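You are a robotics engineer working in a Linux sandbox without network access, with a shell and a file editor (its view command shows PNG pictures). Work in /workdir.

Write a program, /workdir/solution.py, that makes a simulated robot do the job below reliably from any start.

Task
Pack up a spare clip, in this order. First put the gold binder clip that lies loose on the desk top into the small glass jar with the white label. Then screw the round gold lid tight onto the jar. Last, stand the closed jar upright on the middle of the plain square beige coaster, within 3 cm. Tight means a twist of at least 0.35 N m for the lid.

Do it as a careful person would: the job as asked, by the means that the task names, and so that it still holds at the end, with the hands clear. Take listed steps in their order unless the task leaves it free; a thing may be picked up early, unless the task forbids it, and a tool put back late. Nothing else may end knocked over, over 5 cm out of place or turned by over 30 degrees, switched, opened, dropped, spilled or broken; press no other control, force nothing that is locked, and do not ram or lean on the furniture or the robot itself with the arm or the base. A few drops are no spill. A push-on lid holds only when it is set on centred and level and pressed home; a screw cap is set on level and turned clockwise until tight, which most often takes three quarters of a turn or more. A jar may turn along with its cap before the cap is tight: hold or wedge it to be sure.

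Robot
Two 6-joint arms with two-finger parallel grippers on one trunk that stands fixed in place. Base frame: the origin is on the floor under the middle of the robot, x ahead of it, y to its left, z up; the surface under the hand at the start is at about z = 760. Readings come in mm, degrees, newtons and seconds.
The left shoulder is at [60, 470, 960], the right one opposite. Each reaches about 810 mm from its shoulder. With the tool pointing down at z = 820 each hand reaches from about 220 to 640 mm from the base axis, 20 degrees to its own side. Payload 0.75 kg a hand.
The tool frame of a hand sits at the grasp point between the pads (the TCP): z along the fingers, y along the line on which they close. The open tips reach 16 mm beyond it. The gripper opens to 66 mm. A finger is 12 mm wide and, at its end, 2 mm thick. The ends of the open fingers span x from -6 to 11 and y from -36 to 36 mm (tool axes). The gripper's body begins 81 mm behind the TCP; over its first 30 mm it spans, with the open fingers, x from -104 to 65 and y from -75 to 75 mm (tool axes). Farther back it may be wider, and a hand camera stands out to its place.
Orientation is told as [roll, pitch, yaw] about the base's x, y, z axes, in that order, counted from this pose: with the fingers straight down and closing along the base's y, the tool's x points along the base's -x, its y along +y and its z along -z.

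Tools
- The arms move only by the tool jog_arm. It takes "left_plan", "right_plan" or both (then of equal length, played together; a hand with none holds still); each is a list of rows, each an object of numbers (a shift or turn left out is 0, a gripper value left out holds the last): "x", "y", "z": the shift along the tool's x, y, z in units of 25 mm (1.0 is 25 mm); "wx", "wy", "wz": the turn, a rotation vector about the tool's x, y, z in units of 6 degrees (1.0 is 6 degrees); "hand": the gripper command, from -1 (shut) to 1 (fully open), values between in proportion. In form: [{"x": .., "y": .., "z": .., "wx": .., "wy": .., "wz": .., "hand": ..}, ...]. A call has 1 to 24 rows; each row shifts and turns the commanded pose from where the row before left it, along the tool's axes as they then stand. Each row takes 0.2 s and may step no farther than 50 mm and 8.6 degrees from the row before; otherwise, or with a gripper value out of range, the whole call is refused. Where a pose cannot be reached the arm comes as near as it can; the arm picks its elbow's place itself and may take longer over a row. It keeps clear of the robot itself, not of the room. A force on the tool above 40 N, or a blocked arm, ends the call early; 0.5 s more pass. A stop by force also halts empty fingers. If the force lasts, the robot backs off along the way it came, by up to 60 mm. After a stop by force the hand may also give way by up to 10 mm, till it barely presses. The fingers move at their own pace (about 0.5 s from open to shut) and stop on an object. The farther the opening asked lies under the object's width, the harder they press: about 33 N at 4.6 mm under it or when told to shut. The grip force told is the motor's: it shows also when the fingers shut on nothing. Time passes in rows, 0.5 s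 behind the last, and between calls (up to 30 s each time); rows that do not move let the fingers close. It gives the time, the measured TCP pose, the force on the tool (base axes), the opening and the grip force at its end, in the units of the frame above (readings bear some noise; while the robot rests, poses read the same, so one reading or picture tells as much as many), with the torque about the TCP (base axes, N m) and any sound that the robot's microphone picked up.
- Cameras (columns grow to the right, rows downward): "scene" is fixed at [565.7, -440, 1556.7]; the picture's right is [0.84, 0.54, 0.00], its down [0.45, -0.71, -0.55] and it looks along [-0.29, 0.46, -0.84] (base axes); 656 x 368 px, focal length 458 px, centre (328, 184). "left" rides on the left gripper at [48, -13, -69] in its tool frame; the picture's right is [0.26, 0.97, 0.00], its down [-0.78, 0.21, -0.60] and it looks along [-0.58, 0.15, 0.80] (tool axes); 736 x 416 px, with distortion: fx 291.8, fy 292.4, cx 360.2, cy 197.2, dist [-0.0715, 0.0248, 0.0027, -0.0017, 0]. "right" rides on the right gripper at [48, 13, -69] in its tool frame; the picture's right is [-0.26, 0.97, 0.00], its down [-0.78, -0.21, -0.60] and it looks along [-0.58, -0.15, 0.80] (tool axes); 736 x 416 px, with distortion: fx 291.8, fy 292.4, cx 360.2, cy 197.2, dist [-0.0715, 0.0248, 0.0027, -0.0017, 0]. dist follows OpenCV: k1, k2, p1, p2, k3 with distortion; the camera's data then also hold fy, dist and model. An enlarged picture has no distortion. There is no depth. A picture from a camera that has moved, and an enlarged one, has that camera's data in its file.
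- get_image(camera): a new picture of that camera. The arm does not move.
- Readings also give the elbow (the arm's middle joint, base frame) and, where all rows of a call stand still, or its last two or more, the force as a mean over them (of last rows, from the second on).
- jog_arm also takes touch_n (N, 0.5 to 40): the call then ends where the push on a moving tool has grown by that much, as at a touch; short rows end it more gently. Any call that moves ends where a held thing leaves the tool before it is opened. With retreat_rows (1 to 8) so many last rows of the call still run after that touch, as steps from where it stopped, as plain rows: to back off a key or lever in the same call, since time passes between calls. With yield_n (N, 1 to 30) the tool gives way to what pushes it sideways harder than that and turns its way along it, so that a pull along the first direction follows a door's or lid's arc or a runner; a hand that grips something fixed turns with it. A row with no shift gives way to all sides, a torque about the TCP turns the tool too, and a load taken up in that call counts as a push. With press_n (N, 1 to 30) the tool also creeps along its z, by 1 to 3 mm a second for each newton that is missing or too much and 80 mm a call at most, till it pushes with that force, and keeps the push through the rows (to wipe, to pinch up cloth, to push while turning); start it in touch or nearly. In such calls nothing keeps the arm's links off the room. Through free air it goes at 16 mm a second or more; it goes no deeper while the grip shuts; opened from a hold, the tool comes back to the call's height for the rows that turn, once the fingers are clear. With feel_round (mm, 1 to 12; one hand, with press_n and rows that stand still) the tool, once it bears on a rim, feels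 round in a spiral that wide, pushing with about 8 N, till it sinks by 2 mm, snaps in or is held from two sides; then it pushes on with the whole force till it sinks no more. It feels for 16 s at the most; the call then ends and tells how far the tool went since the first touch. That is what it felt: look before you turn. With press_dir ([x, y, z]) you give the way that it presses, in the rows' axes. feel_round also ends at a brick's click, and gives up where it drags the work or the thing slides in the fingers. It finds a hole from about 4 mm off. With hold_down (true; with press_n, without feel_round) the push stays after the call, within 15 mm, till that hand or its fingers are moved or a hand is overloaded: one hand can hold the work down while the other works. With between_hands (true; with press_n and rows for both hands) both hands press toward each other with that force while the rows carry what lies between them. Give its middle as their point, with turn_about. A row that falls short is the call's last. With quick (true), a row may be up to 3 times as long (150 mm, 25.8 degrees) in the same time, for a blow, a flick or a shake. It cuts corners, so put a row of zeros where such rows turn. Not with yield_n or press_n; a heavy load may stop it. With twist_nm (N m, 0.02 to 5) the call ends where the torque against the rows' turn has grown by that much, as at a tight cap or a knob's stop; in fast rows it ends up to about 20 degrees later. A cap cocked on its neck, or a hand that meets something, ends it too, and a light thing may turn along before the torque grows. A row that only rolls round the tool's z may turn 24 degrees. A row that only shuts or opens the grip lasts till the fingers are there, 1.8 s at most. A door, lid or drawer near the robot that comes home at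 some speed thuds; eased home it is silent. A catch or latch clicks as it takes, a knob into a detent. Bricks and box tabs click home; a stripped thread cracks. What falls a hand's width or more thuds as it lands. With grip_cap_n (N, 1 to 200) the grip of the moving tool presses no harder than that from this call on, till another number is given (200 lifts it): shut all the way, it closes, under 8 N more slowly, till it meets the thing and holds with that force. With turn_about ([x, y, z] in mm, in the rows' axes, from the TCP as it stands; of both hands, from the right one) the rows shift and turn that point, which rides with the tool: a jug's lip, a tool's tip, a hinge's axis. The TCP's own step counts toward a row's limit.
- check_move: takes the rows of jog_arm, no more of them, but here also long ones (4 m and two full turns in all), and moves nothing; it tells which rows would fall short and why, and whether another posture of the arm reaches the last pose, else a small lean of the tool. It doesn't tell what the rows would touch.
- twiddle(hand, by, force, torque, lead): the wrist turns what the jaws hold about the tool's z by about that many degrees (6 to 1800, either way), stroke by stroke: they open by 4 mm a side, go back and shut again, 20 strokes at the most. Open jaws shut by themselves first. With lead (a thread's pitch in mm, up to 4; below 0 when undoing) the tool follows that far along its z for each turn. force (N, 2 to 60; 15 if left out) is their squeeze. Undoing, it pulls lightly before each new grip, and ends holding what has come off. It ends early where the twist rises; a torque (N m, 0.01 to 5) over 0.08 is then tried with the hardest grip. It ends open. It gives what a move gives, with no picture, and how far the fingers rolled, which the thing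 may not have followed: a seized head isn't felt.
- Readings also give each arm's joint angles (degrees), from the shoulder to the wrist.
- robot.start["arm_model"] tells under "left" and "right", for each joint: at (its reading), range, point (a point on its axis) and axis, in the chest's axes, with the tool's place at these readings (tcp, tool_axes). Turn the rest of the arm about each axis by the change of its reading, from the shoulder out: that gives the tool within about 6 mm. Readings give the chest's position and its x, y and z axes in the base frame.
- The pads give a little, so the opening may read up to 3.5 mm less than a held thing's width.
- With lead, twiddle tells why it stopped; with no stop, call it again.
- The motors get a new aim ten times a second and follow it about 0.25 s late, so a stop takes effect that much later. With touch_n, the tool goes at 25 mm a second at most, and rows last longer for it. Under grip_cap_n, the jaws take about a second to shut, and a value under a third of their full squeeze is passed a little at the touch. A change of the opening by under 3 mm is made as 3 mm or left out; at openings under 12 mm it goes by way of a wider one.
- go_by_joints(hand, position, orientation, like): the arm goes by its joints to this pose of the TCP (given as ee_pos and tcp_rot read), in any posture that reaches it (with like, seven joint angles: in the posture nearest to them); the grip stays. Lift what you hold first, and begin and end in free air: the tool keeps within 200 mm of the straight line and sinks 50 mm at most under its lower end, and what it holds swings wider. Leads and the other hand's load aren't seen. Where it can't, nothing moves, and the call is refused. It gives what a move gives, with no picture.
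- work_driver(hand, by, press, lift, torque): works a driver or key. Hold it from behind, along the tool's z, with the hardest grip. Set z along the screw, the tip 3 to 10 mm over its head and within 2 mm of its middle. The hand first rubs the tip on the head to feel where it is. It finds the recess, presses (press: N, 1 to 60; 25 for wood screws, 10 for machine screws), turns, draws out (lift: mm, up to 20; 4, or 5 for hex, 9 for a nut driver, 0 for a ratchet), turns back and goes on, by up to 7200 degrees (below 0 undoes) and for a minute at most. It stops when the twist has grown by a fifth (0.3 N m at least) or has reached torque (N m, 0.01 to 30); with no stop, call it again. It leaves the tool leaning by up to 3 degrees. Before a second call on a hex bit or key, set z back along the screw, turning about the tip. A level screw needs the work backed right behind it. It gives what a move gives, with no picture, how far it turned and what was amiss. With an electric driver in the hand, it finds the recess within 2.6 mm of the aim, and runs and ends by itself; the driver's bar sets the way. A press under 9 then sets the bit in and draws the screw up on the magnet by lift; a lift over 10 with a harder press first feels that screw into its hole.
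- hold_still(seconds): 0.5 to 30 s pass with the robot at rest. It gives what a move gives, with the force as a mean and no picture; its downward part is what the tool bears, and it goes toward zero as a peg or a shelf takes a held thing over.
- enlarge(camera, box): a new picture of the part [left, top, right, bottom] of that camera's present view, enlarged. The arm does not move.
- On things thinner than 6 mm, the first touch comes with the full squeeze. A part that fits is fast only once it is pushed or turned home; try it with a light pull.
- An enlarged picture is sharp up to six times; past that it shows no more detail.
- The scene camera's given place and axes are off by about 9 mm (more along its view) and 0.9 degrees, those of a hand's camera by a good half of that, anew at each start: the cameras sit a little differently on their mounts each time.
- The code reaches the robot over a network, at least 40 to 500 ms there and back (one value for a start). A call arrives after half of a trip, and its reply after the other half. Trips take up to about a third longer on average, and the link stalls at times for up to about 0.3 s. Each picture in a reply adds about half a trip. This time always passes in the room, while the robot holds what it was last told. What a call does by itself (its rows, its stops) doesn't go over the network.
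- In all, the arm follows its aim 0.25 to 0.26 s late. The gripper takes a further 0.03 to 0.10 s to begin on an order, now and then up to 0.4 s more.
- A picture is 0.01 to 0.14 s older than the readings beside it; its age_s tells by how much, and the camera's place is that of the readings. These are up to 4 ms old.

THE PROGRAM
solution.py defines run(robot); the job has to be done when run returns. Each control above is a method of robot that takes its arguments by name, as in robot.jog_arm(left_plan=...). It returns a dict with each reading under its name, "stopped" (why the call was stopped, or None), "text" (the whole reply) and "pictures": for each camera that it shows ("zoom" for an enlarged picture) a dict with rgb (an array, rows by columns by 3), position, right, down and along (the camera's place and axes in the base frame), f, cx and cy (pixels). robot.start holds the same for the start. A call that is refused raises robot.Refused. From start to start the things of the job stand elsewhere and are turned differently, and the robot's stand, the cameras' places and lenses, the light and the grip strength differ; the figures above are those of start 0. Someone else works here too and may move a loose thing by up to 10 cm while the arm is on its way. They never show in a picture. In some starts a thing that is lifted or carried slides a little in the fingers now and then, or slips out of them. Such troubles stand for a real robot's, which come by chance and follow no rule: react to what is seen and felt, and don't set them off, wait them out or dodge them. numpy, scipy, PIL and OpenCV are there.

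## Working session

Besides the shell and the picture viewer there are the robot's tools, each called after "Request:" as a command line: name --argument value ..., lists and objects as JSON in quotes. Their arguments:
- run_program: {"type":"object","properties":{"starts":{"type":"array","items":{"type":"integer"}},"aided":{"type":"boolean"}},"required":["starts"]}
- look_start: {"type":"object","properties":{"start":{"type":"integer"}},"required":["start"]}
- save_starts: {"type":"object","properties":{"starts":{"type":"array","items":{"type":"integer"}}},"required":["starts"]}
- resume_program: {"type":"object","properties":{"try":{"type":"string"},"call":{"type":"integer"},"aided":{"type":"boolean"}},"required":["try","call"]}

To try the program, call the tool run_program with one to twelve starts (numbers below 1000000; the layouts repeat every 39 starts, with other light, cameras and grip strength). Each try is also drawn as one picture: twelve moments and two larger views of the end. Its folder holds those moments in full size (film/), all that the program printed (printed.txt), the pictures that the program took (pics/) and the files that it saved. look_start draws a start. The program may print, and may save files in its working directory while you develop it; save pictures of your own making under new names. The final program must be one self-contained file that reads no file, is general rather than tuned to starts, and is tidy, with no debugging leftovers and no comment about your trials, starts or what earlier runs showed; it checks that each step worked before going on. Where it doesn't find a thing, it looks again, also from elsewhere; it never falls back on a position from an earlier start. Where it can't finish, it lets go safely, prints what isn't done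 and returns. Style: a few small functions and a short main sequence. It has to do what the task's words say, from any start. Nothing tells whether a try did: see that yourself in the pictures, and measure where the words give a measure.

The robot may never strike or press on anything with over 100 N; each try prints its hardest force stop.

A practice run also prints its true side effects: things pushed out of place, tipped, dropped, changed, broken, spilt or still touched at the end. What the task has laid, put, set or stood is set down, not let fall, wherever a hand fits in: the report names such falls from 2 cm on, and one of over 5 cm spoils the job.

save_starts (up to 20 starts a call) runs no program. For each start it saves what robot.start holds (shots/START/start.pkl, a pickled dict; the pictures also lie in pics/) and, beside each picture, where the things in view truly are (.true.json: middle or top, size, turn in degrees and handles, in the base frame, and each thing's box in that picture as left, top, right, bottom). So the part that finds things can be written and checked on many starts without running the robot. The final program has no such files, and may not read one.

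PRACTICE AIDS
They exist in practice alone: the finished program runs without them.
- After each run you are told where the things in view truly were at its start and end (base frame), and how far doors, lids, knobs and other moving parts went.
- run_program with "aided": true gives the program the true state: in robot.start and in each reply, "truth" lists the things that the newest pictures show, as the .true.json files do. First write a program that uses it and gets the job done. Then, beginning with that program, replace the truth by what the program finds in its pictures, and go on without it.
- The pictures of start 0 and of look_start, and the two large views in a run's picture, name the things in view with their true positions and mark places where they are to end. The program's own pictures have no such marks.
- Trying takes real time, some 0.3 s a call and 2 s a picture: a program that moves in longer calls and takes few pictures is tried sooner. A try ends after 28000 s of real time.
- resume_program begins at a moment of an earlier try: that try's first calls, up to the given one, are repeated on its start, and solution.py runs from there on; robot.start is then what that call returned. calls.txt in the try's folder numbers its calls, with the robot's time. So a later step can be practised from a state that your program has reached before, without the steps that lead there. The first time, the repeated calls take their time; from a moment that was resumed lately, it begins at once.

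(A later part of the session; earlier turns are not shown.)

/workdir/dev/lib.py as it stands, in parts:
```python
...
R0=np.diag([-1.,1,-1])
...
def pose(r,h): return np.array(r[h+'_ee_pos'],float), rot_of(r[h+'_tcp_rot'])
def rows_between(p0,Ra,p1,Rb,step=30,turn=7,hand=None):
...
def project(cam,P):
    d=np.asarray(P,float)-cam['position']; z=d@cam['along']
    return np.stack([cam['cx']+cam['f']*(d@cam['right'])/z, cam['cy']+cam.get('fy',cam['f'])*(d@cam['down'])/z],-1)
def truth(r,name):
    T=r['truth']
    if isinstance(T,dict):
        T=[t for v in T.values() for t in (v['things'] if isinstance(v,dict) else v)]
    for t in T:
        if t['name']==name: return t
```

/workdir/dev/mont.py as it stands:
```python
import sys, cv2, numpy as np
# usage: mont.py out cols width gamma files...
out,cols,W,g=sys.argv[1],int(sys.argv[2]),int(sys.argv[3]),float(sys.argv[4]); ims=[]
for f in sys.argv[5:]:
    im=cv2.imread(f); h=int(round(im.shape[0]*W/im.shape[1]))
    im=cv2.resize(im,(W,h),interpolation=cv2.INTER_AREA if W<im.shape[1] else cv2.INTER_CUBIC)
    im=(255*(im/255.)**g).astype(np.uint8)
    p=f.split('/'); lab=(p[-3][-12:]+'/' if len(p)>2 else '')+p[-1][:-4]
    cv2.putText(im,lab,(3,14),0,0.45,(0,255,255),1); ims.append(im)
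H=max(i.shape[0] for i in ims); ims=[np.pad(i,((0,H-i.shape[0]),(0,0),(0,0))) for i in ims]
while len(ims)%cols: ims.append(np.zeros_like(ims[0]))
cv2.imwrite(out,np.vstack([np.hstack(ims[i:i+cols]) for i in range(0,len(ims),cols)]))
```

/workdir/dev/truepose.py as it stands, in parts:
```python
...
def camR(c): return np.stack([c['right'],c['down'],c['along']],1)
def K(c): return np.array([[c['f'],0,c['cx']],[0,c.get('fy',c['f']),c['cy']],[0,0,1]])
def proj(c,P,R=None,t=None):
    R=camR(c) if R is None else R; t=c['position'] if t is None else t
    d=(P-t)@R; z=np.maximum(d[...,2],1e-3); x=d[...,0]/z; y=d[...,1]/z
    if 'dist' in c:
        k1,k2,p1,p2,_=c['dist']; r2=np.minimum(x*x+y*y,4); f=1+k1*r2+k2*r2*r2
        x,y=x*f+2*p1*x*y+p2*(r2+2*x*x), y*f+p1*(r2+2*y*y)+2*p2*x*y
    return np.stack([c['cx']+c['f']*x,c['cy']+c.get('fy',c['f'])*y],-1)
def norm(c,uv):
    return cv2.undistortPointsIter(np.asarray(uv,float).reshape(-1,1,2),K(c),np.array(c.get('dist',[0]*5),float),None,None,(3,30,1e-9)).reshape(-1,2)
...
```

View /workdir/view/a.png

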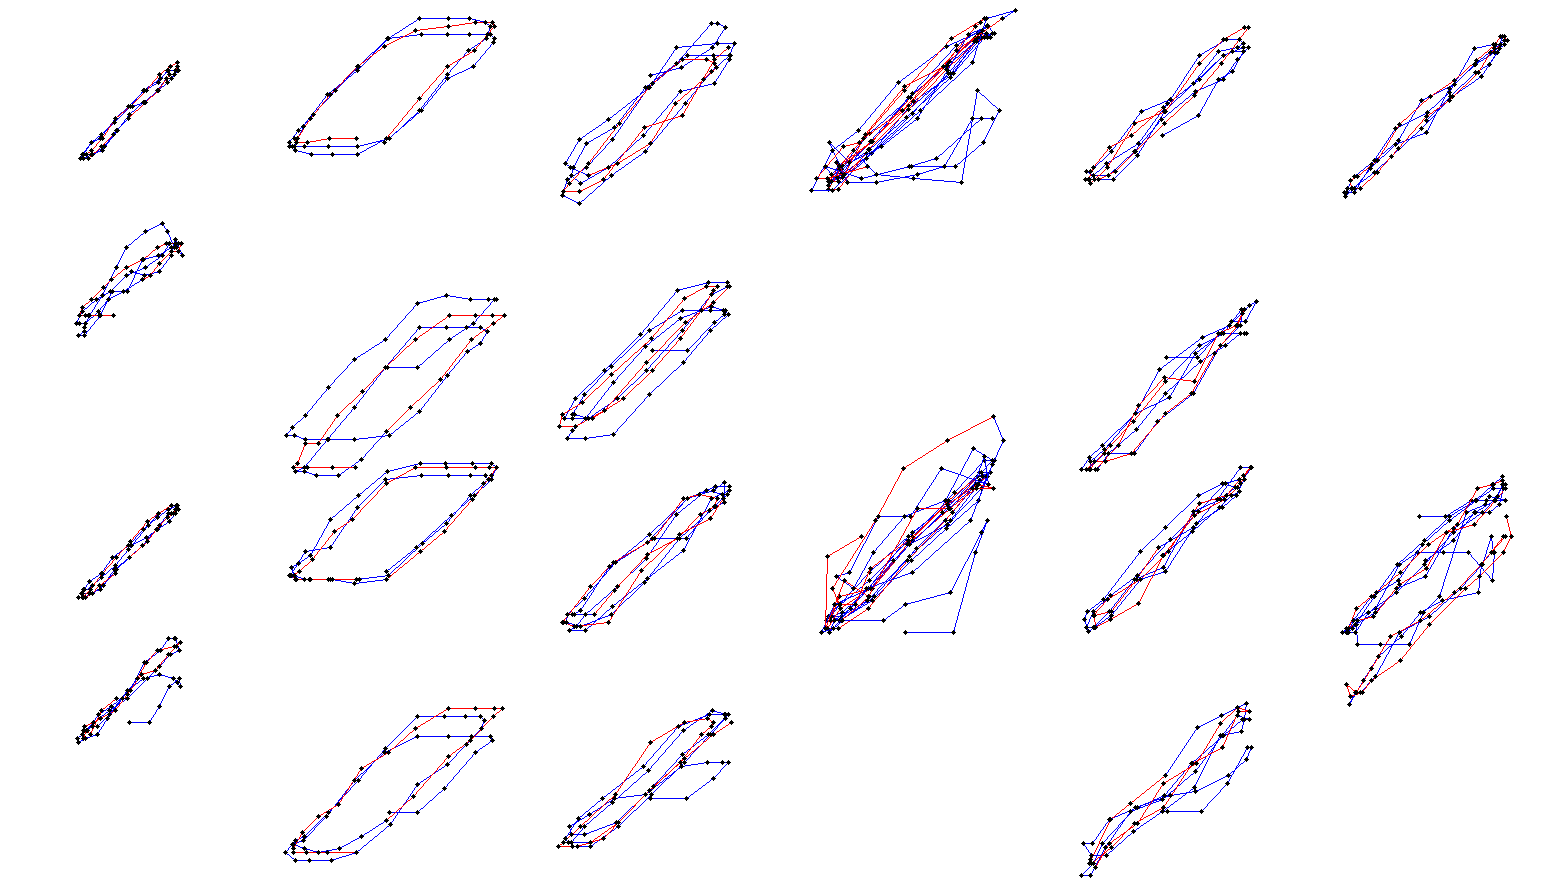

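```bash
cd /workdir; cat >> dev/lib.py <<'E'
def side(az,dip):
    return Rot.from_euler('z',az,degrees=True).as_matrix()@Rot.from_euler('y',-(90-dip),degrees=True).as_matrix()@R0
class Arm:
    def __init__(s,robot,h,LOG):
        s.robot=robot; s.h=h; s.r=robot.start; s.cp,s.cR=pose(s.r,h); s.LOG=LOG
    def go(s,p1,R1,**k):
        p1=np.array(p1,float); h=s.h
        rows=rows_between(s.cp,s.cR,p1,R1,**k)
        for i in range(0,len(rows),22):
            r=s.robot.jog_arm(**{h+'_plan':rows[i:i+22]+[{},{}]})
        s.cp,s.cR=p1,R1; s.r=r
    def grip(s,v):
        s.r=s.robot.jog_arm(**{s.h+'_plan':[{'hand':v},{},{}]})
    def snap(s,tag):
        q=s.robot.get_image(camera=s.h); s.cam=q['pictures'][s.h]; s.LOG.append((tag,s.h,{k:v for k,v in s.r.items() if k!='pictures'},s.cam))
    def zoom(s,tag,P,mm):
        p,R=pose(s.r,s.h); sg=-1 if s.h=='left' else 1
        cam=dict(position=p+R@[48,13*sg,-69],right=R@[-0.26*sg,.97,0],down=R@[-.78,-.21*sg,-.6],along=R@[-.58,-.15*sg,.8],f=291.8,cx=360.2,cy=197.2)
        u,v=project(cam,P); w=291.8*mm/np.linalg.norm(P-cam['position'])
        q=s.robot.enlarge(camera=s.h,box=[int(max(0,u-w*1.77)),int(max(0,v-w)),int(min(736,u+w*1.77)),int(min(416,v+w))])
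        s.LOG.append((tag,s.h,{k:v for k,v in s.r.items() if k!='pictures'},q['pictures']['zoom']))
E
cat > solution.py <<'E'
import sys, os, time
sys.path.insert(0,'/workdir/dev')
from lib import *
def run(robot):
    LOG=[]
    L,R=Arm(robot,'left',LOG),Arm(robot,'right',LOG)
    J,C,D=[np.array(truth(robot.start,n)['centre']) for n in ('clip jar','binder clip','lid')]
    yc=truth(robot.start,'binder clip')['yaw']
    R.go([300,-330,1000],R0)
    ring=J+[0,0,35]
    L.go(ring+[-30,0,120],R0); L.go(ring+[-25,0,45],R0); L.zoom('ring',ring,40)
    L.go(ring+[30,0,45],R0); L.zoom('ring',ring,40)
    L.go(D+[0,0,130],R0); L.go(D+[0,0,45],R0); L.zoom('lid',D,35)
    L.go(C+[0,0,130],R0)
    for a in (0,90):
        L.go(C+[0,0,130],side(yc-180+a,90)); L.go(C+[0,0,40],side(yc-180+a,90)); L.zoom('clip',C,28)
    L.go(C+[0,0,130],R0)
    L.go([330,250,860],R0); L.snap('f')
    p,Rt=pose(L.r,'left'); L.zoom('f',p+Rt@[0,0,12],30)
    L.grip(-0.3); L.snap('f'); L.zoom('f',p+Rt@[0,0,12],18)
    L.grip(1);L.go([330,300,1000],R0)
    az=np.degrees(np.arctan2(J[1]+470,J[0]-60)); u=np.array([np.cos(np.radians(az)),np.sin(np.radians(az)),0])
    R.go(J-80*u+[0,0,130],side(az,90)); R.go(J-80*u+[0,0,110],side(az,20))
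    R.go(J-60*u+[0,0,55],side(az,20)); R.zoom('side',ring,32)
    R.go(J-60*u+[0,0,15],side(az,20)); R.zoom('side',J+[0,0,10],55)
    pickle.dump(LOG,open('log.pkl','wb'))
E
```

```text
(no output)
```

Request:
run_program --starts '[7]' --aided true

```text
start 7: the program ran to its end; ended at 46 s after 31 calls; force stops 0; side effects: none; picture: runs/007_start7/film.png
truly, at the start (base frame, mm): binder clip middle [368.0, 152.0, 768.0], turned 75.0 degrees; bead jar top [456.0, 70.0, 764.0], turned 95.0 degrees; clip jar middle [456.0, 70.0, 804.0], turned 95.0 degrees; chipboard blank middle [392.0, -85.0, 762.0], turned 71.0 degrees; lid middle [470.0, 190.0, 767.0], turned -90.0 degrees; washi tape roll middle [550.0, -170.0, 767.0], turned -90.0 degrees; rubber stamp middle [540.0, 310.0, 792.0], turned -90.0 degrees; chipboard divider middle [615.0, -54.0, 761.0], turned -92.0 degrees; chipboard divider middle [615.0, 56.0, 761.0], turned -90.0 degrees; ink pad lid middle [540.0, 410.0, 776.0], turned -90.0 degrees; ink pad middle [540.0, 410.0, 768.0], turned -90.0 degrees; chipboard divider middle [615.0, 166.0, 761.0], turned -88.0 degrees
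truly, at the end (base frame, mm): binder clip middle [368.0, 152.0, 768.0], turned 75.0 degrees; bead jar top [371.0, 72.0, 764.0], turned 101.0 degrees; clip jar middle [371.0, 72.0, 804.0], turned 101.0 degrees; chipboard blank middle [392.0, -85.0, 762.0], turned 71.0 degrees; lid middle [470.0, 190.0, 767.0], turned -90.0 degrees; washi tape roll middle [550.0, -170.0, 767.0], turned -90.0 degrees; chipboard divider middle [615.0, -54.0, 761.0], turned -92.0 degrees; chipboard divider middle [615.0, 56.0, 761.0], turned -90.0 degrees; rubber stamp middle [540.0, 310.0, 792.0], turned -90.0 degrees; chipboard divider middle [615.0, 166.0, 761.0], turned -88.0 degrees; ink pad lid middle [540.0, 410.0, 776.0], turned -90.0 degrees; ink pad middle [540.0, 410.0, 768.0], turned -90.0 degrees; ink pad lid middle [540.0, 520.0, 776.0], turned -90.0 degrees; ink pad middle [540.0, 520.0, 768.0], turned -90.0 degrees; day planner pad middle [665.0, 350.0, 764.0], turned -90.0 degrees; ink blending tool middle [540.0, 610.0, 795.0], turned -90.0 degrees
truly, parts that move: stapler arm turns from 0 (shut) to 9 (open) degrees: -0 at the start, -0 to -0 on the way, -0 at the end; hutch drawer slides from 0 (shut) to 164 (open) mm: 0 at the start, 0 to 0 on the way, 0 at the end
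```

```bash
cd /workdir; python3 dev/mont.py view/a.png 3 660 0.7 $(ls runs/007_start7/pics/*.png | grep -v /000_)
```

```text
(no output)
```

View /workdir/view/a.png

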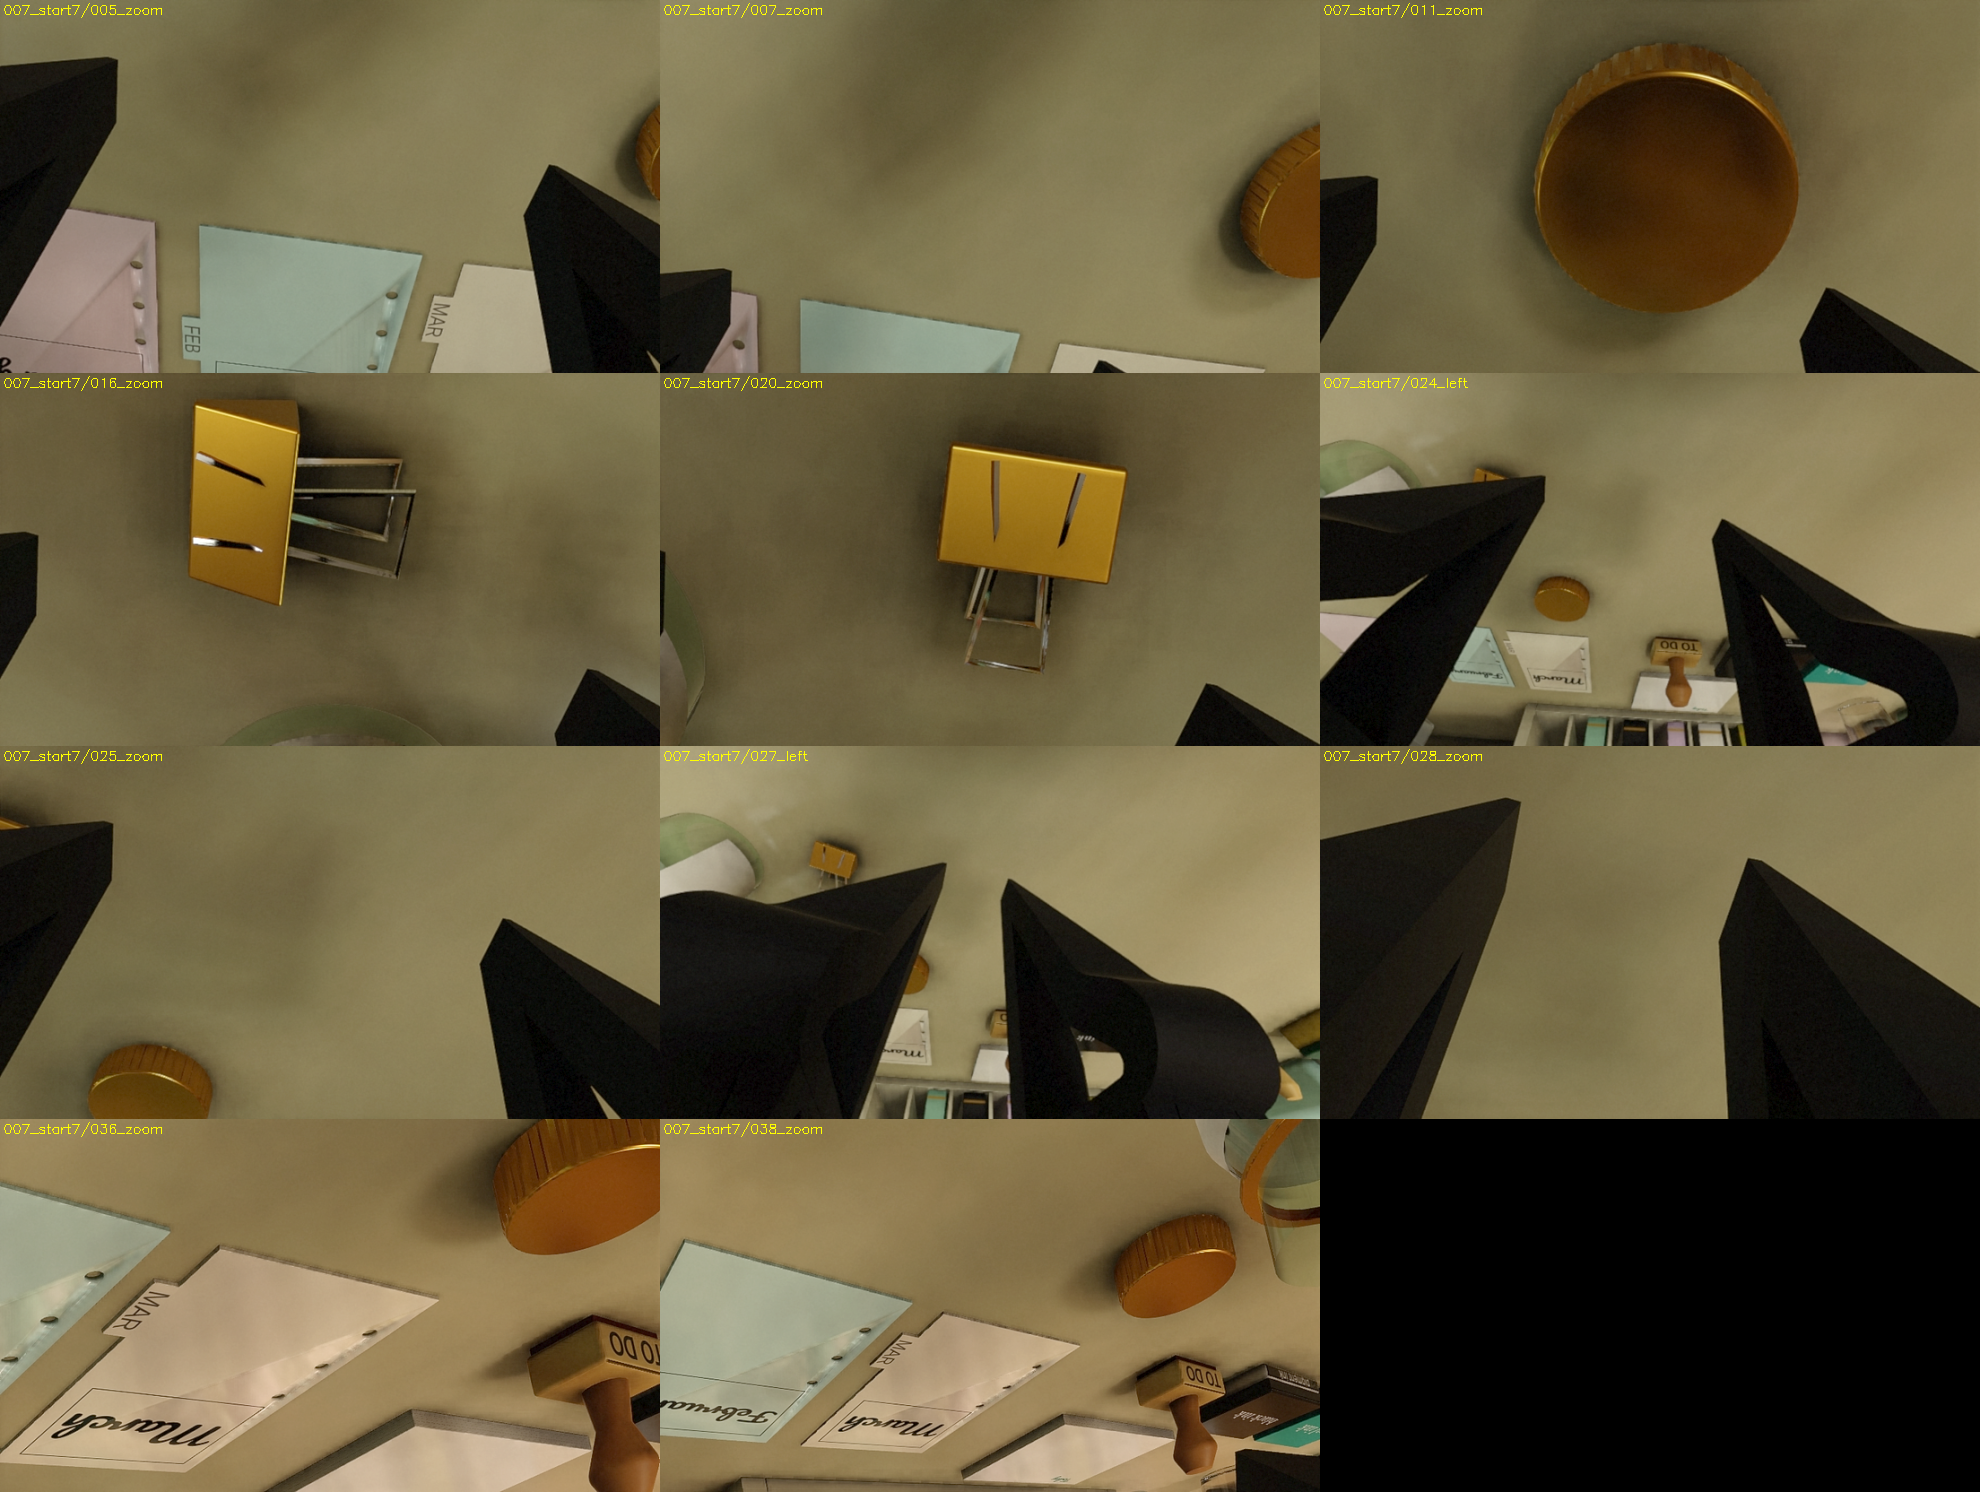

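```bash
cd /workdir; cat > solution.py <<'E'
import sys, os, time
sys.path.insert(0,'/workdir/dev')
from lib import *
def run(robot):
    LOG=[]
    L,R=Arm(robot,'left',LOG),Arm(robot,'right',LOG)
    J=np.array(truth(robot.start,'clip jar')['centre'])
    R.go([300,-330,1000],R0)
    L.go(J+[-30,0,155],R0)
    J=np.array(truth(robot.get_image(camera='scene'),'clip jar')['centre']); ring=J+[0,0,35]
    L.go(ring+[-25,0,45],R0); L.zoom('ring',ring,34)
    L.go(ring+[25,0,45],R0); L.zoom('ring',ring,34)
    L.go(ring+[-70,0,35],R0); L.zoom('ring',ring,34)
    L.go(ring+[-30,0,120],R0)
    L.go([330,300,1000],R0)
    az=np.degrees(np.arctan2(J[1]+470,J[0]-60)); u=np.array([np.cos(np.radians(az)),np.sin(np.radians(az)),0])
    R.go(J-80*u+[0,0,130],side(az,90)); R.go(J-80*u+[0,0,110],side(az,20))
    R.go(J-60*u+[0,0,55],side(az,20)); R.zoom('side',ring,26)
    R.go(J-60*u+[0,0,15],side(az,20)); R.zoom('side',J+[0,0,10],55); R.zoom('side',ring,26)
    pickle.dump(LOG,open('log.pkl','wb'))
E
```

```text
(no output)
```

Request:
run_program --starts '[22]' --aided true

```text
start 22: the program ran to its end; ended at 24 s after 18 calls; force stops 0; side effects: none; picture: runs/008_start22/film.png
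truly, at the start (base frame, mm): binder clip middle [338.0, -107.0, 768.0], turned 79.0 degrees; bead jar top [361.0, 96.0, 764.0], turned 78.0 degrees; clip jar middle [361.0, 96.0, 804.0], turned 78.0 degrees; chipboard blank middle [440.0, -165.0, 762.0], turned 69.0 degrees; lid middle [470.0, 140.0, 767.0], turned -90.0 degrees; washi tape roll middle [550.0, -220.0, 767.0], turned -90.0 degrees; rubber stamp middle [540.0, 260.0, 792.0], turned -90.0 degrees; chipboard divider middle [615.0, -104.0, 761.0], turned -92.0 degrees; ink pad lid middle [540.0, 360.0, 776.0], turned -90.0 degrees; chipboard divider middle [615.0, 116.0, 761.0], turned -88.0 degrees; ink pad middle [540.0, 360.0, 768.0], turned -90.0 degrees; chipboard divider middle [615.0, 6.0, 761.0], turned -90.0 degrees
truly, at the end (base frame, mm): binder clip middle [338.0, -107.0, 768.0], turned 79.0 degrees; bead jar top [361.0, 96.0, 764.0], turned 78.0 degrees; clip jar middle [361.0, 96.0, 804.0], turned 78.0 degrees; chipboard blank middle [440.0, -165.0, 762.0], turned 69.0 degrees; lid middle [470.0, 140.0, 767.0], turned -90.0 degrees; chipboard divider middle [615.0, 6.0, 761.0], turned -90.0 degrees; chipboard divider middle [615.0, 116.0, 761.0], turned -88.0 degrees; rubber stamp middle [540.0, 260.0, 792.0], turned -90.0 degrees; ink pad lid middle [540.0, 360.0, 776.0], turned -90.0 degrees; chipboard divider middle [615.0, -104.0, 761.0], turned -92.0 degrees; ink pad middle [540.0, 360.0, 768.0], turned -90.0 degrees; washi tape roll middle [550.0, -220.0, 767.0], turned -90.0 degrees; ink pad lid middle [540.0, 470.0, 776.0], turned -90.0 degrees; ink pad middle [540.0, 470.0, 768.0], turned -90.0 degrees; ink blending tool middle [540.0, 560.0, 795.0], turned -90.0 degrees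; day planner pad middle [665.0, 300.0, 764.0], turned -90.0 degrees
```

```bash
cd /workdir; python3 dev/mont.py view/a.png 3 660 0.7 $(ls runs/008_start22/pics/*zoom.png | grep -v /000_)
```

```text
(no output)
```

View /workdir/view/a.png

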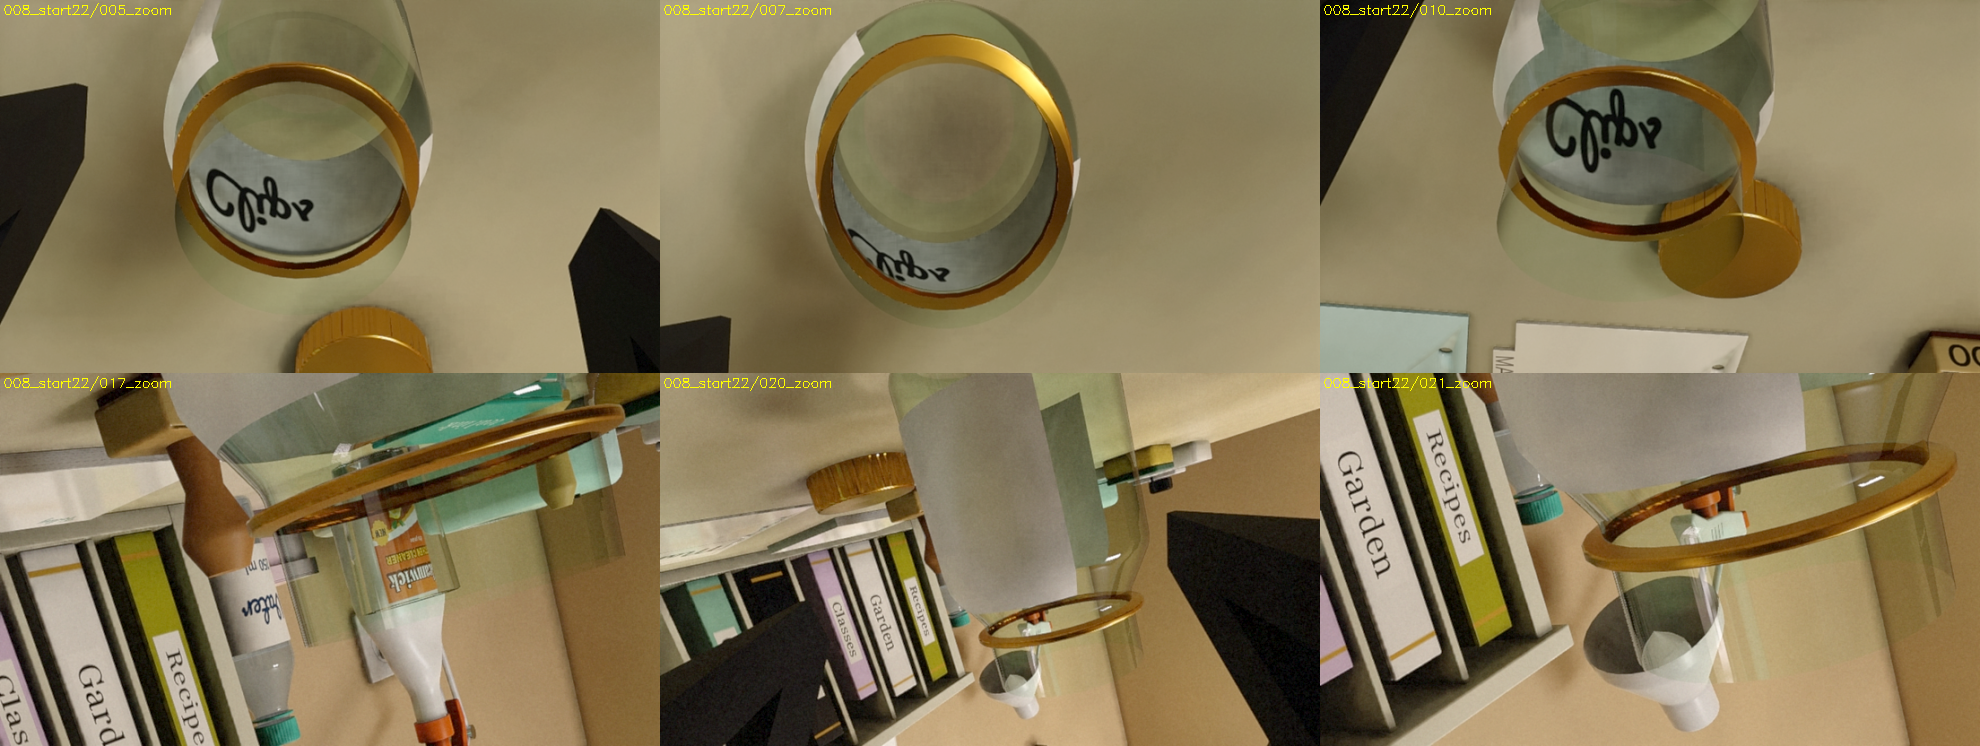

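```bash
cd /workdir; cat > dev/goldstat.py <<'E'
import pickle, json, numpy as np, cv2
L=pickle.load(open('runs/008_start22/log.pkl','rb'))
print({k:v for k,v in L[0][3].items() if k!='rgb'})
tiles=[];rows=[]
for s in range(40):
    d=pickle.load(open(f'shots/{s}/start.pkl','rb'))
    for c in ['scene','left','right']:
        im=d['pictures'][c]['rgb']
        for t in json.load(open(f'shots/{s}/pics/000_{c}.true.json'))['things']:
            if t['name'] in('lid','binder clip'):
                l,tp,r,b=t['box']; cx,cy=(l+r)//2,(tp+b)//2; w=int(max(r-l,b-tp)*.8)+3
                if cx-w<0 or cy-w<0 or cy+w>im.shape[0] or cx+w>im.shape[1]: continue
                p=im[cy-w:cy+w,cx-w:cx+w]; q=p.reshape(-1,3).astype(int)
                br=q[np.argsort(q.sum(1))[-len(q)//14]]; desk=np.median(np.r_[p[0],p[-1],p[:,0],p[:,-1]],0)
                rows.append((br.sum()/desk.sum(),s,c,t['name'],br,desk,cv2.resize(p,(96,96),interpolation=cv2.INTER_CUBIC)))
rows=[r for r in rows if r[5].sum()>120]
rows.sort(key=lambda r:-r[0])
for r in rows[:22]: print(round(r[0],2),*r[1:6])
D=np.array([r[5] for r in rows]); print('desk logRB',np.percentile(np.log((D[:,0]+8)/(D[:,2]+8)),[0,5,50,95,100]).round(2),'R',np.percentile(D[:,0],[0,5,50,95,100]))
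T=[r[6] for r in rows[:48]]
cv2.imwrite('view/a.png',np.vstack([np.hstack(T[i:i+16]) for i in range(0,48,16)])[...,::-1])
E
python3 dev/goldstat.py
```

```text
{'position': array([288.3,  80.8, 961. ]), 'right': array([-0.2572,  0.9664, -0.0068]), 'down': array([0.771 , 0.2095, 0.6014]), 'along': array([ 0.5826,  0.1494, -0.7989]), 'f': 854.4, 'cx': 388.9, 'cy': 291.6, 'age_s': 0.046}Traceback (most recent call last):
  File "/workdir/dev/goldstat.py", line 11, in <module>
    l,tp,r,b=t['box']; cx,cy=(l+r)//2,(tp+b)//2; w=int(max(r-l,b-tp)*.8)+3
             ~^^^^^^^
KeyError: 'box'
```

View /workdir/view/a.png

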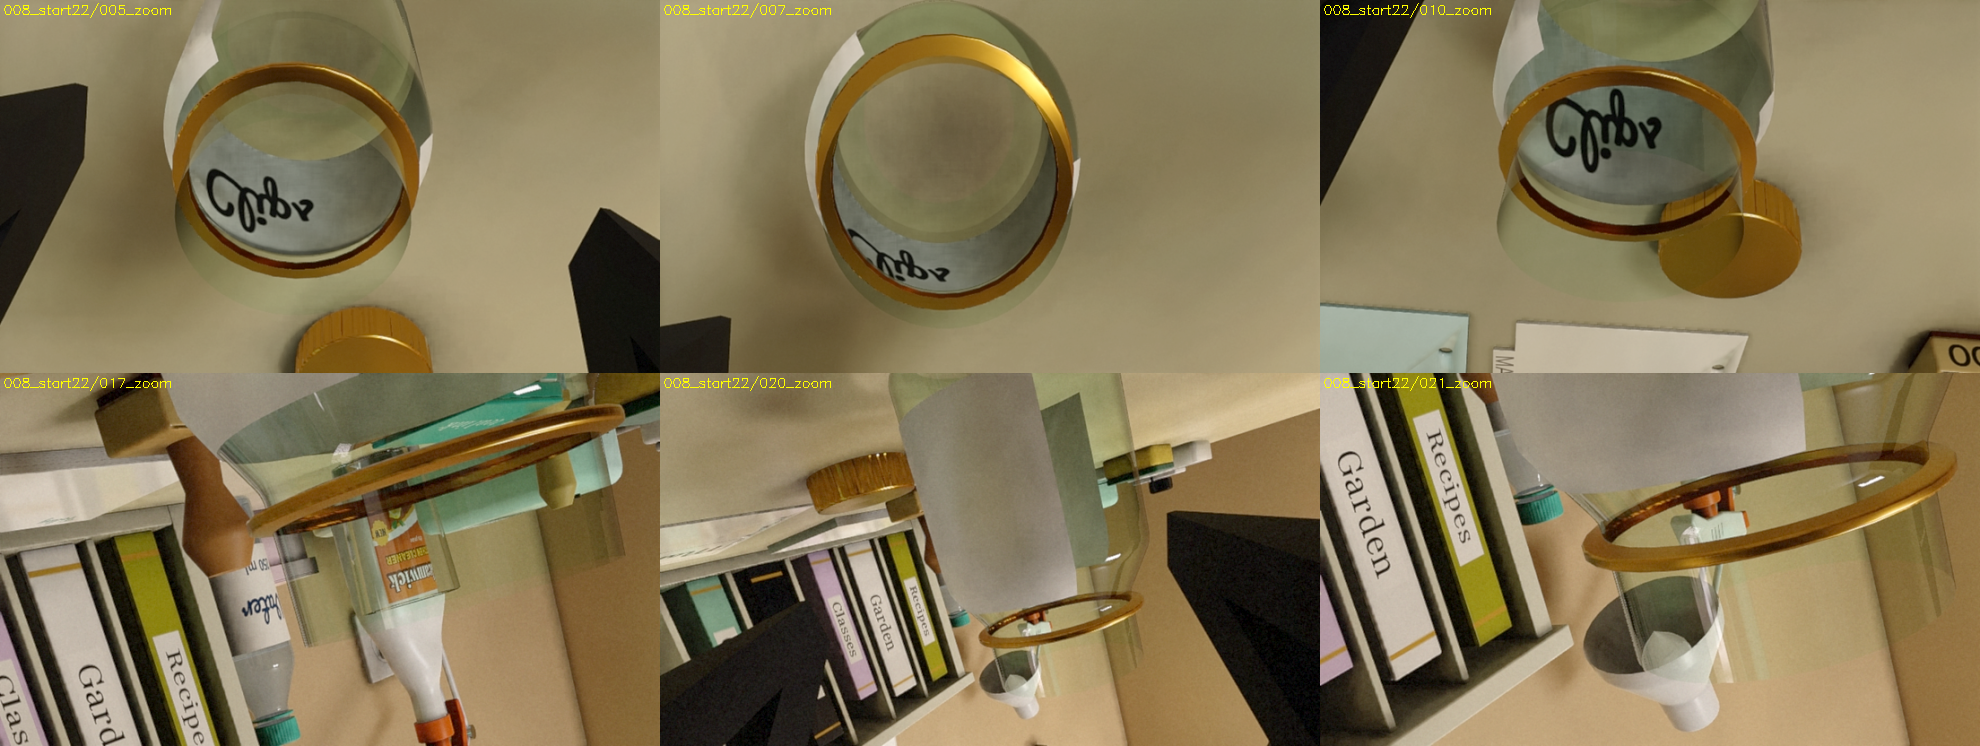

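```bash
cd /workdir; sed -i "s/if t\['name'\] in('lid','binder clip'):/if t['name'] in('lid','binder clip') and 'box' in t:/" dev/goldstat.py; python3 dev/goldstat.py && cp view/a.png view/b.png
```

```text
{'position': array([288.3,  80.8, 961. ]), 'right': array([-0.2572,  0.9664, -0.0068]), 'down': array([0.771 , 0.2095, 0.6014]), 'along': array([ 0.5826,  0.1494, -0.7989]), 'f': 854.4, 'cx': 388.9, 'cy': 291.6, 'age_s': 0.046}
2.18 29 right lid [126 111  69] [60.  53.5 27. ]
2.11 31 right lid [117 105  75] [54.5 52.  34.5]
2.1 24 scene binder clip [255 249 204] [127.  120.   90.5]
1.84 34 scene lid [230 232 235] [140. 133. 105.]
1.83 18 right lid [140 124  89] [85. 69. 39.]
1.72 5 scene lid [251 251 200] [151. 143. 115.]
1.59 14 scene binder clip [250 241 180] [161.  145.5 115. ]
1.5 33 right lid [141 124  86] [99.  84.5 50.5]
1.47 22 right lid [130 112  77] [94.  78.  45.5]
1.46 13 scene lid [255 254 191] [183.5 165.  130. ]
1.42 30 right lid [126 108  64] [87.  79.5 43.5]
1.42 20 scene lid [211 163  71] [120.  110.5  83.5]
1.36 22 right binder clip [232 179  51] [135.5 119.   85. ]
1.34 20 right binder clip [135 115 114] [106.   98.5  67. ]
1.31 31 scene binder clip [190 185 154] [149.5 142.5 112.5]
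1.29 4 right lid [114 102  66] [92. 80. 47.]
1.25 9 scene lid [224 167  38] [134.  122.   86.5]
1.23 16 right binder clip [220 188  77] [146. 141. 107.]
1.22 0 scene binder clip [172 162 129] [145.5 134.   98.5]
1.18 33 right binder clip [109  98  66] [95.5 85.  50.5]
1.18 29 right binder clip [129 117  74] [110.5  99.5  61.5]
1.17 14 right lid [150 133  88] [130.  113.5  73. ]
desk logRB [0.22 0.28 0.45 0.62 0.69] R [ 54.5  92.  123.  162.  244. ]
```

View /workdir/view/b.png

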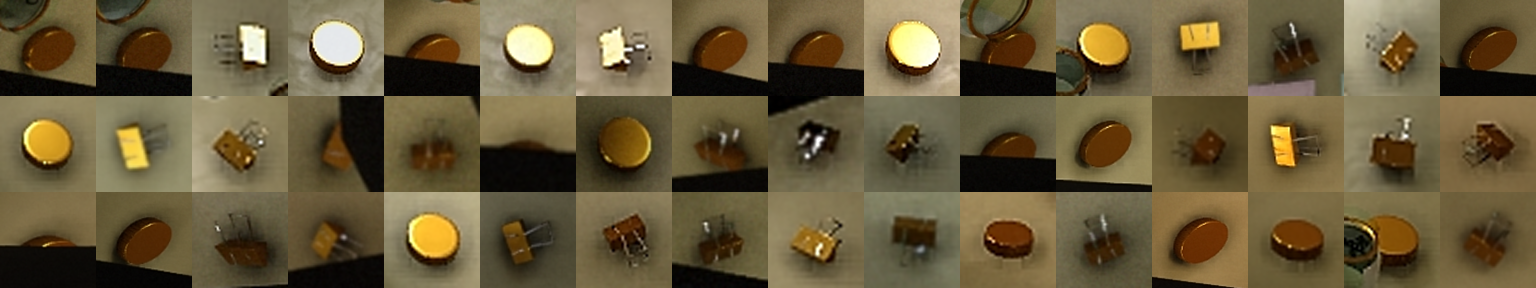

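```bash
cd /workdir
cat > dev/tips.py <<'E'
import sys; sys.path.insert(0,'/workdir/dev')
from lib import *
from truepose import K,camR
import cv2
from scipy.optimize import least_squares
np.set_printoptions(suppress=True,linewidth=200)
out={'left':[],'right':[]}
for s in range(40):
    d=pickle.load(open(f'shots/{s}/start.pkl','rb'))
    for h in out:
        c=d['pictures'][h]; p,R=pose(d,h); K2=K(c).copy(); K2[:2]*=3; K2[1,1]=K2[0,0]; K1=K(c).copy(); K1[:2,2]-=.5
        im=cv2.remap(c['rgb'],*cv2.initUndistortRectifyMap(K1,c['dist'],None,K2,(2208,1248),cv2.CV_32FC1),cv2.INTER_CUBIC)
        g=cv2.GaussianBlur(im.max(2).astype(np.float32),(0,0),1.5)
        def px(P,t=np.zeros(3)):
            q=(p+R@(np.array(P)-t)-c['position'])@camR(c); return (K2@q)[:2]/q[2]
        uv=[];P=[]
        for sg in(-1,1):
            c3=np.array([-6,sg*d[h+'_width']/2,16]); u=px(c3); dr=px(c3+[-1,-sg*.7,0])-u; dr/=np.linalg.norm(dr)
            l,t=(u-90).astype(int); w=g[t:t+180,l:l+180]; lo,hi=np.percentile(w,[3,70]); m=(w<(lo+hi)/2*0.9).astype(np.uint8)
            m=cv2.morphologyEx(m,cv2.MORPH_OPEN,np.ones((3,3),np.uint8)); y,x=np.nonzero(m)
            if len(x)==0: break
            Q=np.c_[x+l,y+t]; uv.append(Q[np.argmax(Q@dr)]); P.append(c3)
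        if len(P)<2: continue
        f=least_squares(lambda t:np.concatenate([px(a,t)-b for a,b in zip(P,uv)]),np.zeros(3))
        if np.abs(f.fun).max()<5: out[h].append(np.r_[f.x,np.abs(f.fun).max()])
for h,v in out.items(): print(h,len(v),np.median(v,0).round(2),np.std(v,0).round(2)); print(np.round(v,1)[:6])
E
python3 dev/tips.py; python3 - <<'E'
import sys; sys.path.insert(0,'/workdir/dev')
from lib import *
import cv2
L=pickle.load(open('runs/007_start7/log.pkl','rb'))
ims=[(255*(e[3]['rgb']/255)**.6).astype(np.uint8) for e in L if e[0]=='clip']
ims=[cv2.resize(i[10:370,190:550],None,fx=2,fy=2,interpolation=cv2.INTER_CUBIC) for i in ims]
cv2.imwrite('view/a.png',np.hstack(ims)[...,::-1])
E
```

```text
left 6 [12.69  4.68  1.57  2.34] [5.85 3.87 6.92 1.32]
[[16.5  4.3 -3.8  2.4]
 [12.8  6.3  0.9  3.9]
 [ 3.8 -2.8 11.   0.7]
 [ 0.7 -1.5 15.3  3.2]
 [14.7  5.  -2.   2.3]
 [12.6  7.3  2.2  0.2]]
right 18 [ 0.5  -0.22 15.52  2.72] [4.65 3.09 5.37 1.39]
[[ 4.3  6.9  8.8  2.6]
 [-7.9 -1.  23.9  3.7]
 [ 1.1 -4.1 15.2  4.1]
 [ 4.9  0.5 10.4  1.3]
 [-0.4 -0.5 17.2  4.9]
 [ 4.9 -2.4 11.4  0.3]]
```

View /workdir/view/a.png

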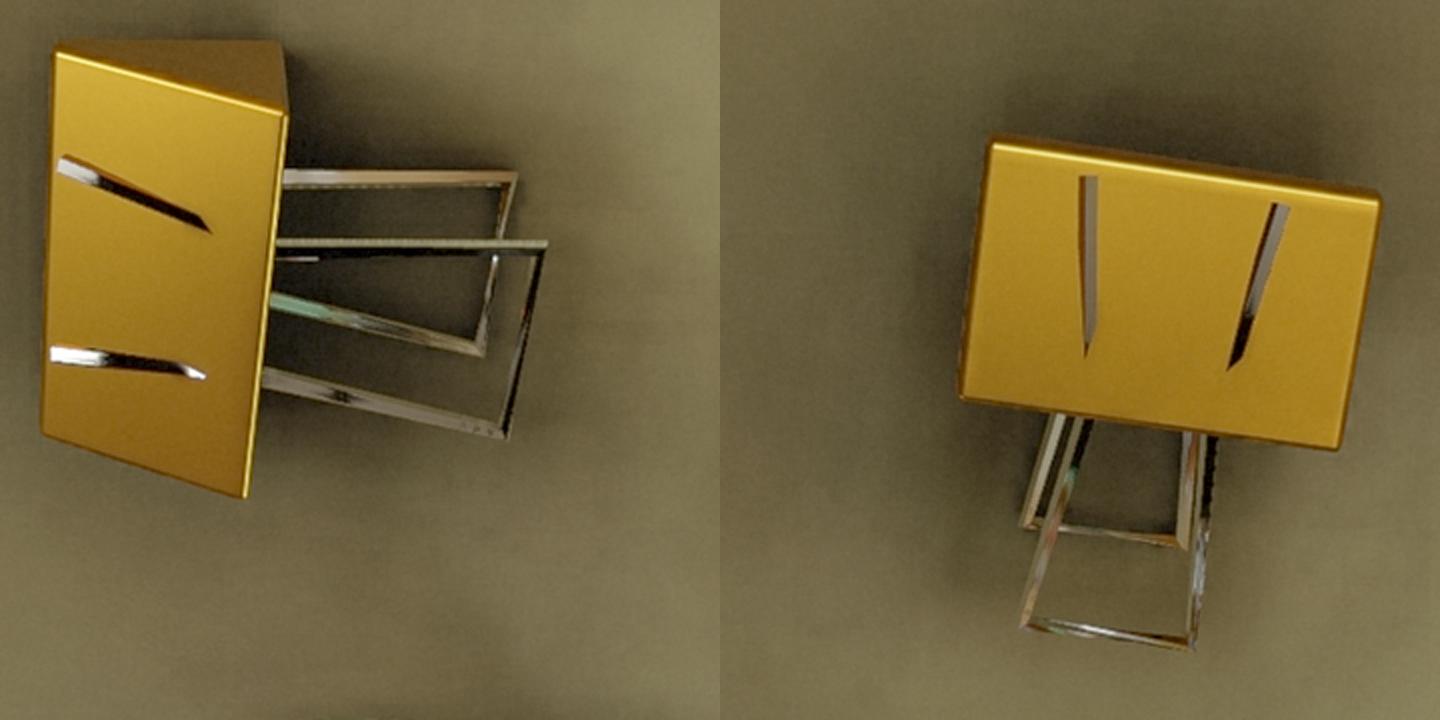

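```bash
cd /workdir; sed -i 's/np.array(\[-6,sg/np.array([11,sg/; s/c3+\[-1,-sg\*.7,0\]/c3+[1,-sg*.6,0]/' dev/tips.py; python3 dev/tips.py; python3 - <<'E'
import sys; sys.path.insert(0,'/workdir/dev')
from lib import *
from truepose import K,camR,proj
import cv2
from scipy.optimize import least_squares
L=pickle.load(open('runs/007_start7/log.pkl','rb'))
F=[e for e in L if e[0]=='f']; z=F[1][3]; r=F[1][2]; p,R=pose(r,'left'); w=r['left_width']
uv=np.array([[113,77],[510,173]])*736/660
P=np.array([[11,-w/2,16],[11,w/2,16]])
t=least_squares(lambda t:(proj(z,p+(P-t)@R.T)-uv).ravel(),np.zeros(3)); print(t.x,t.fun); t=t.x
c=F[0][3]; X,Z=np.meshgrid(np.arange(-35,35,.2),np.arange(-60,25,.2)); ims=[]
for sg in(-1,1):
    q=proj(c,p+(np.stack([X,X*0+sg*w/2,Z],-1)-t)@R.T).astype(np.float32)
    im=(255*(cv2.remap(c['rgb'],q[...,0]-.5,q[...,1]-.5,cv2.INTER_CUBIC)/255)**.4).astype(np.uint8)
    for x in range(-30,31,10): cv2.line(im,((x+35)*5,0),((x+35)*5,999),(255,0,0) if x==0 else (0,90,255),1)
    for zz in range(-60,21,10): cv2.line(im,(0,(zz+60)*5),(999,(zz+60)*5),(255,0,0) if zz==0 else (0,90,255),1)
    ims.append(im)
cv2.imwrite('view/a.png',np.hstack(ims)[...,::-1])
E
```

```text
left 27 [ 1.3  -0.06  2.5   1.32] [3.69 3.27 6.52 1.1 ]
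[[-4.   6.9  1.9  1. ]
 [ 0.4  1.6  0.4  3.1]
 [ 1.6 -2.9  5.1  0.5]
 [-1.4  2.6  1.   1.6]
 [-5.4  5.   7.3  0.1]
 [ 1.6 -1.6 -2.6  0.9]]
right 32 [ 0.93 -0.36  1.63  1.69] [4.03 2.46 3.95 1.18]
[[ 6.5 -0.5  2.3  3.5]
 [ 1.   0.1  5.7  3.3]
 [-4.9 -0.5  3.3  2.9]
 [-2.  -2.8  2.9  2.5]
 [ 0.2 -1.   3.7  1.9]
 [-1.1 -2.4 -4.4  0.2]]
[3.17024469 3.69078922 0.53917656] [ 0.08095625 -0.33247691 -0.09024874  0.37064148]
```

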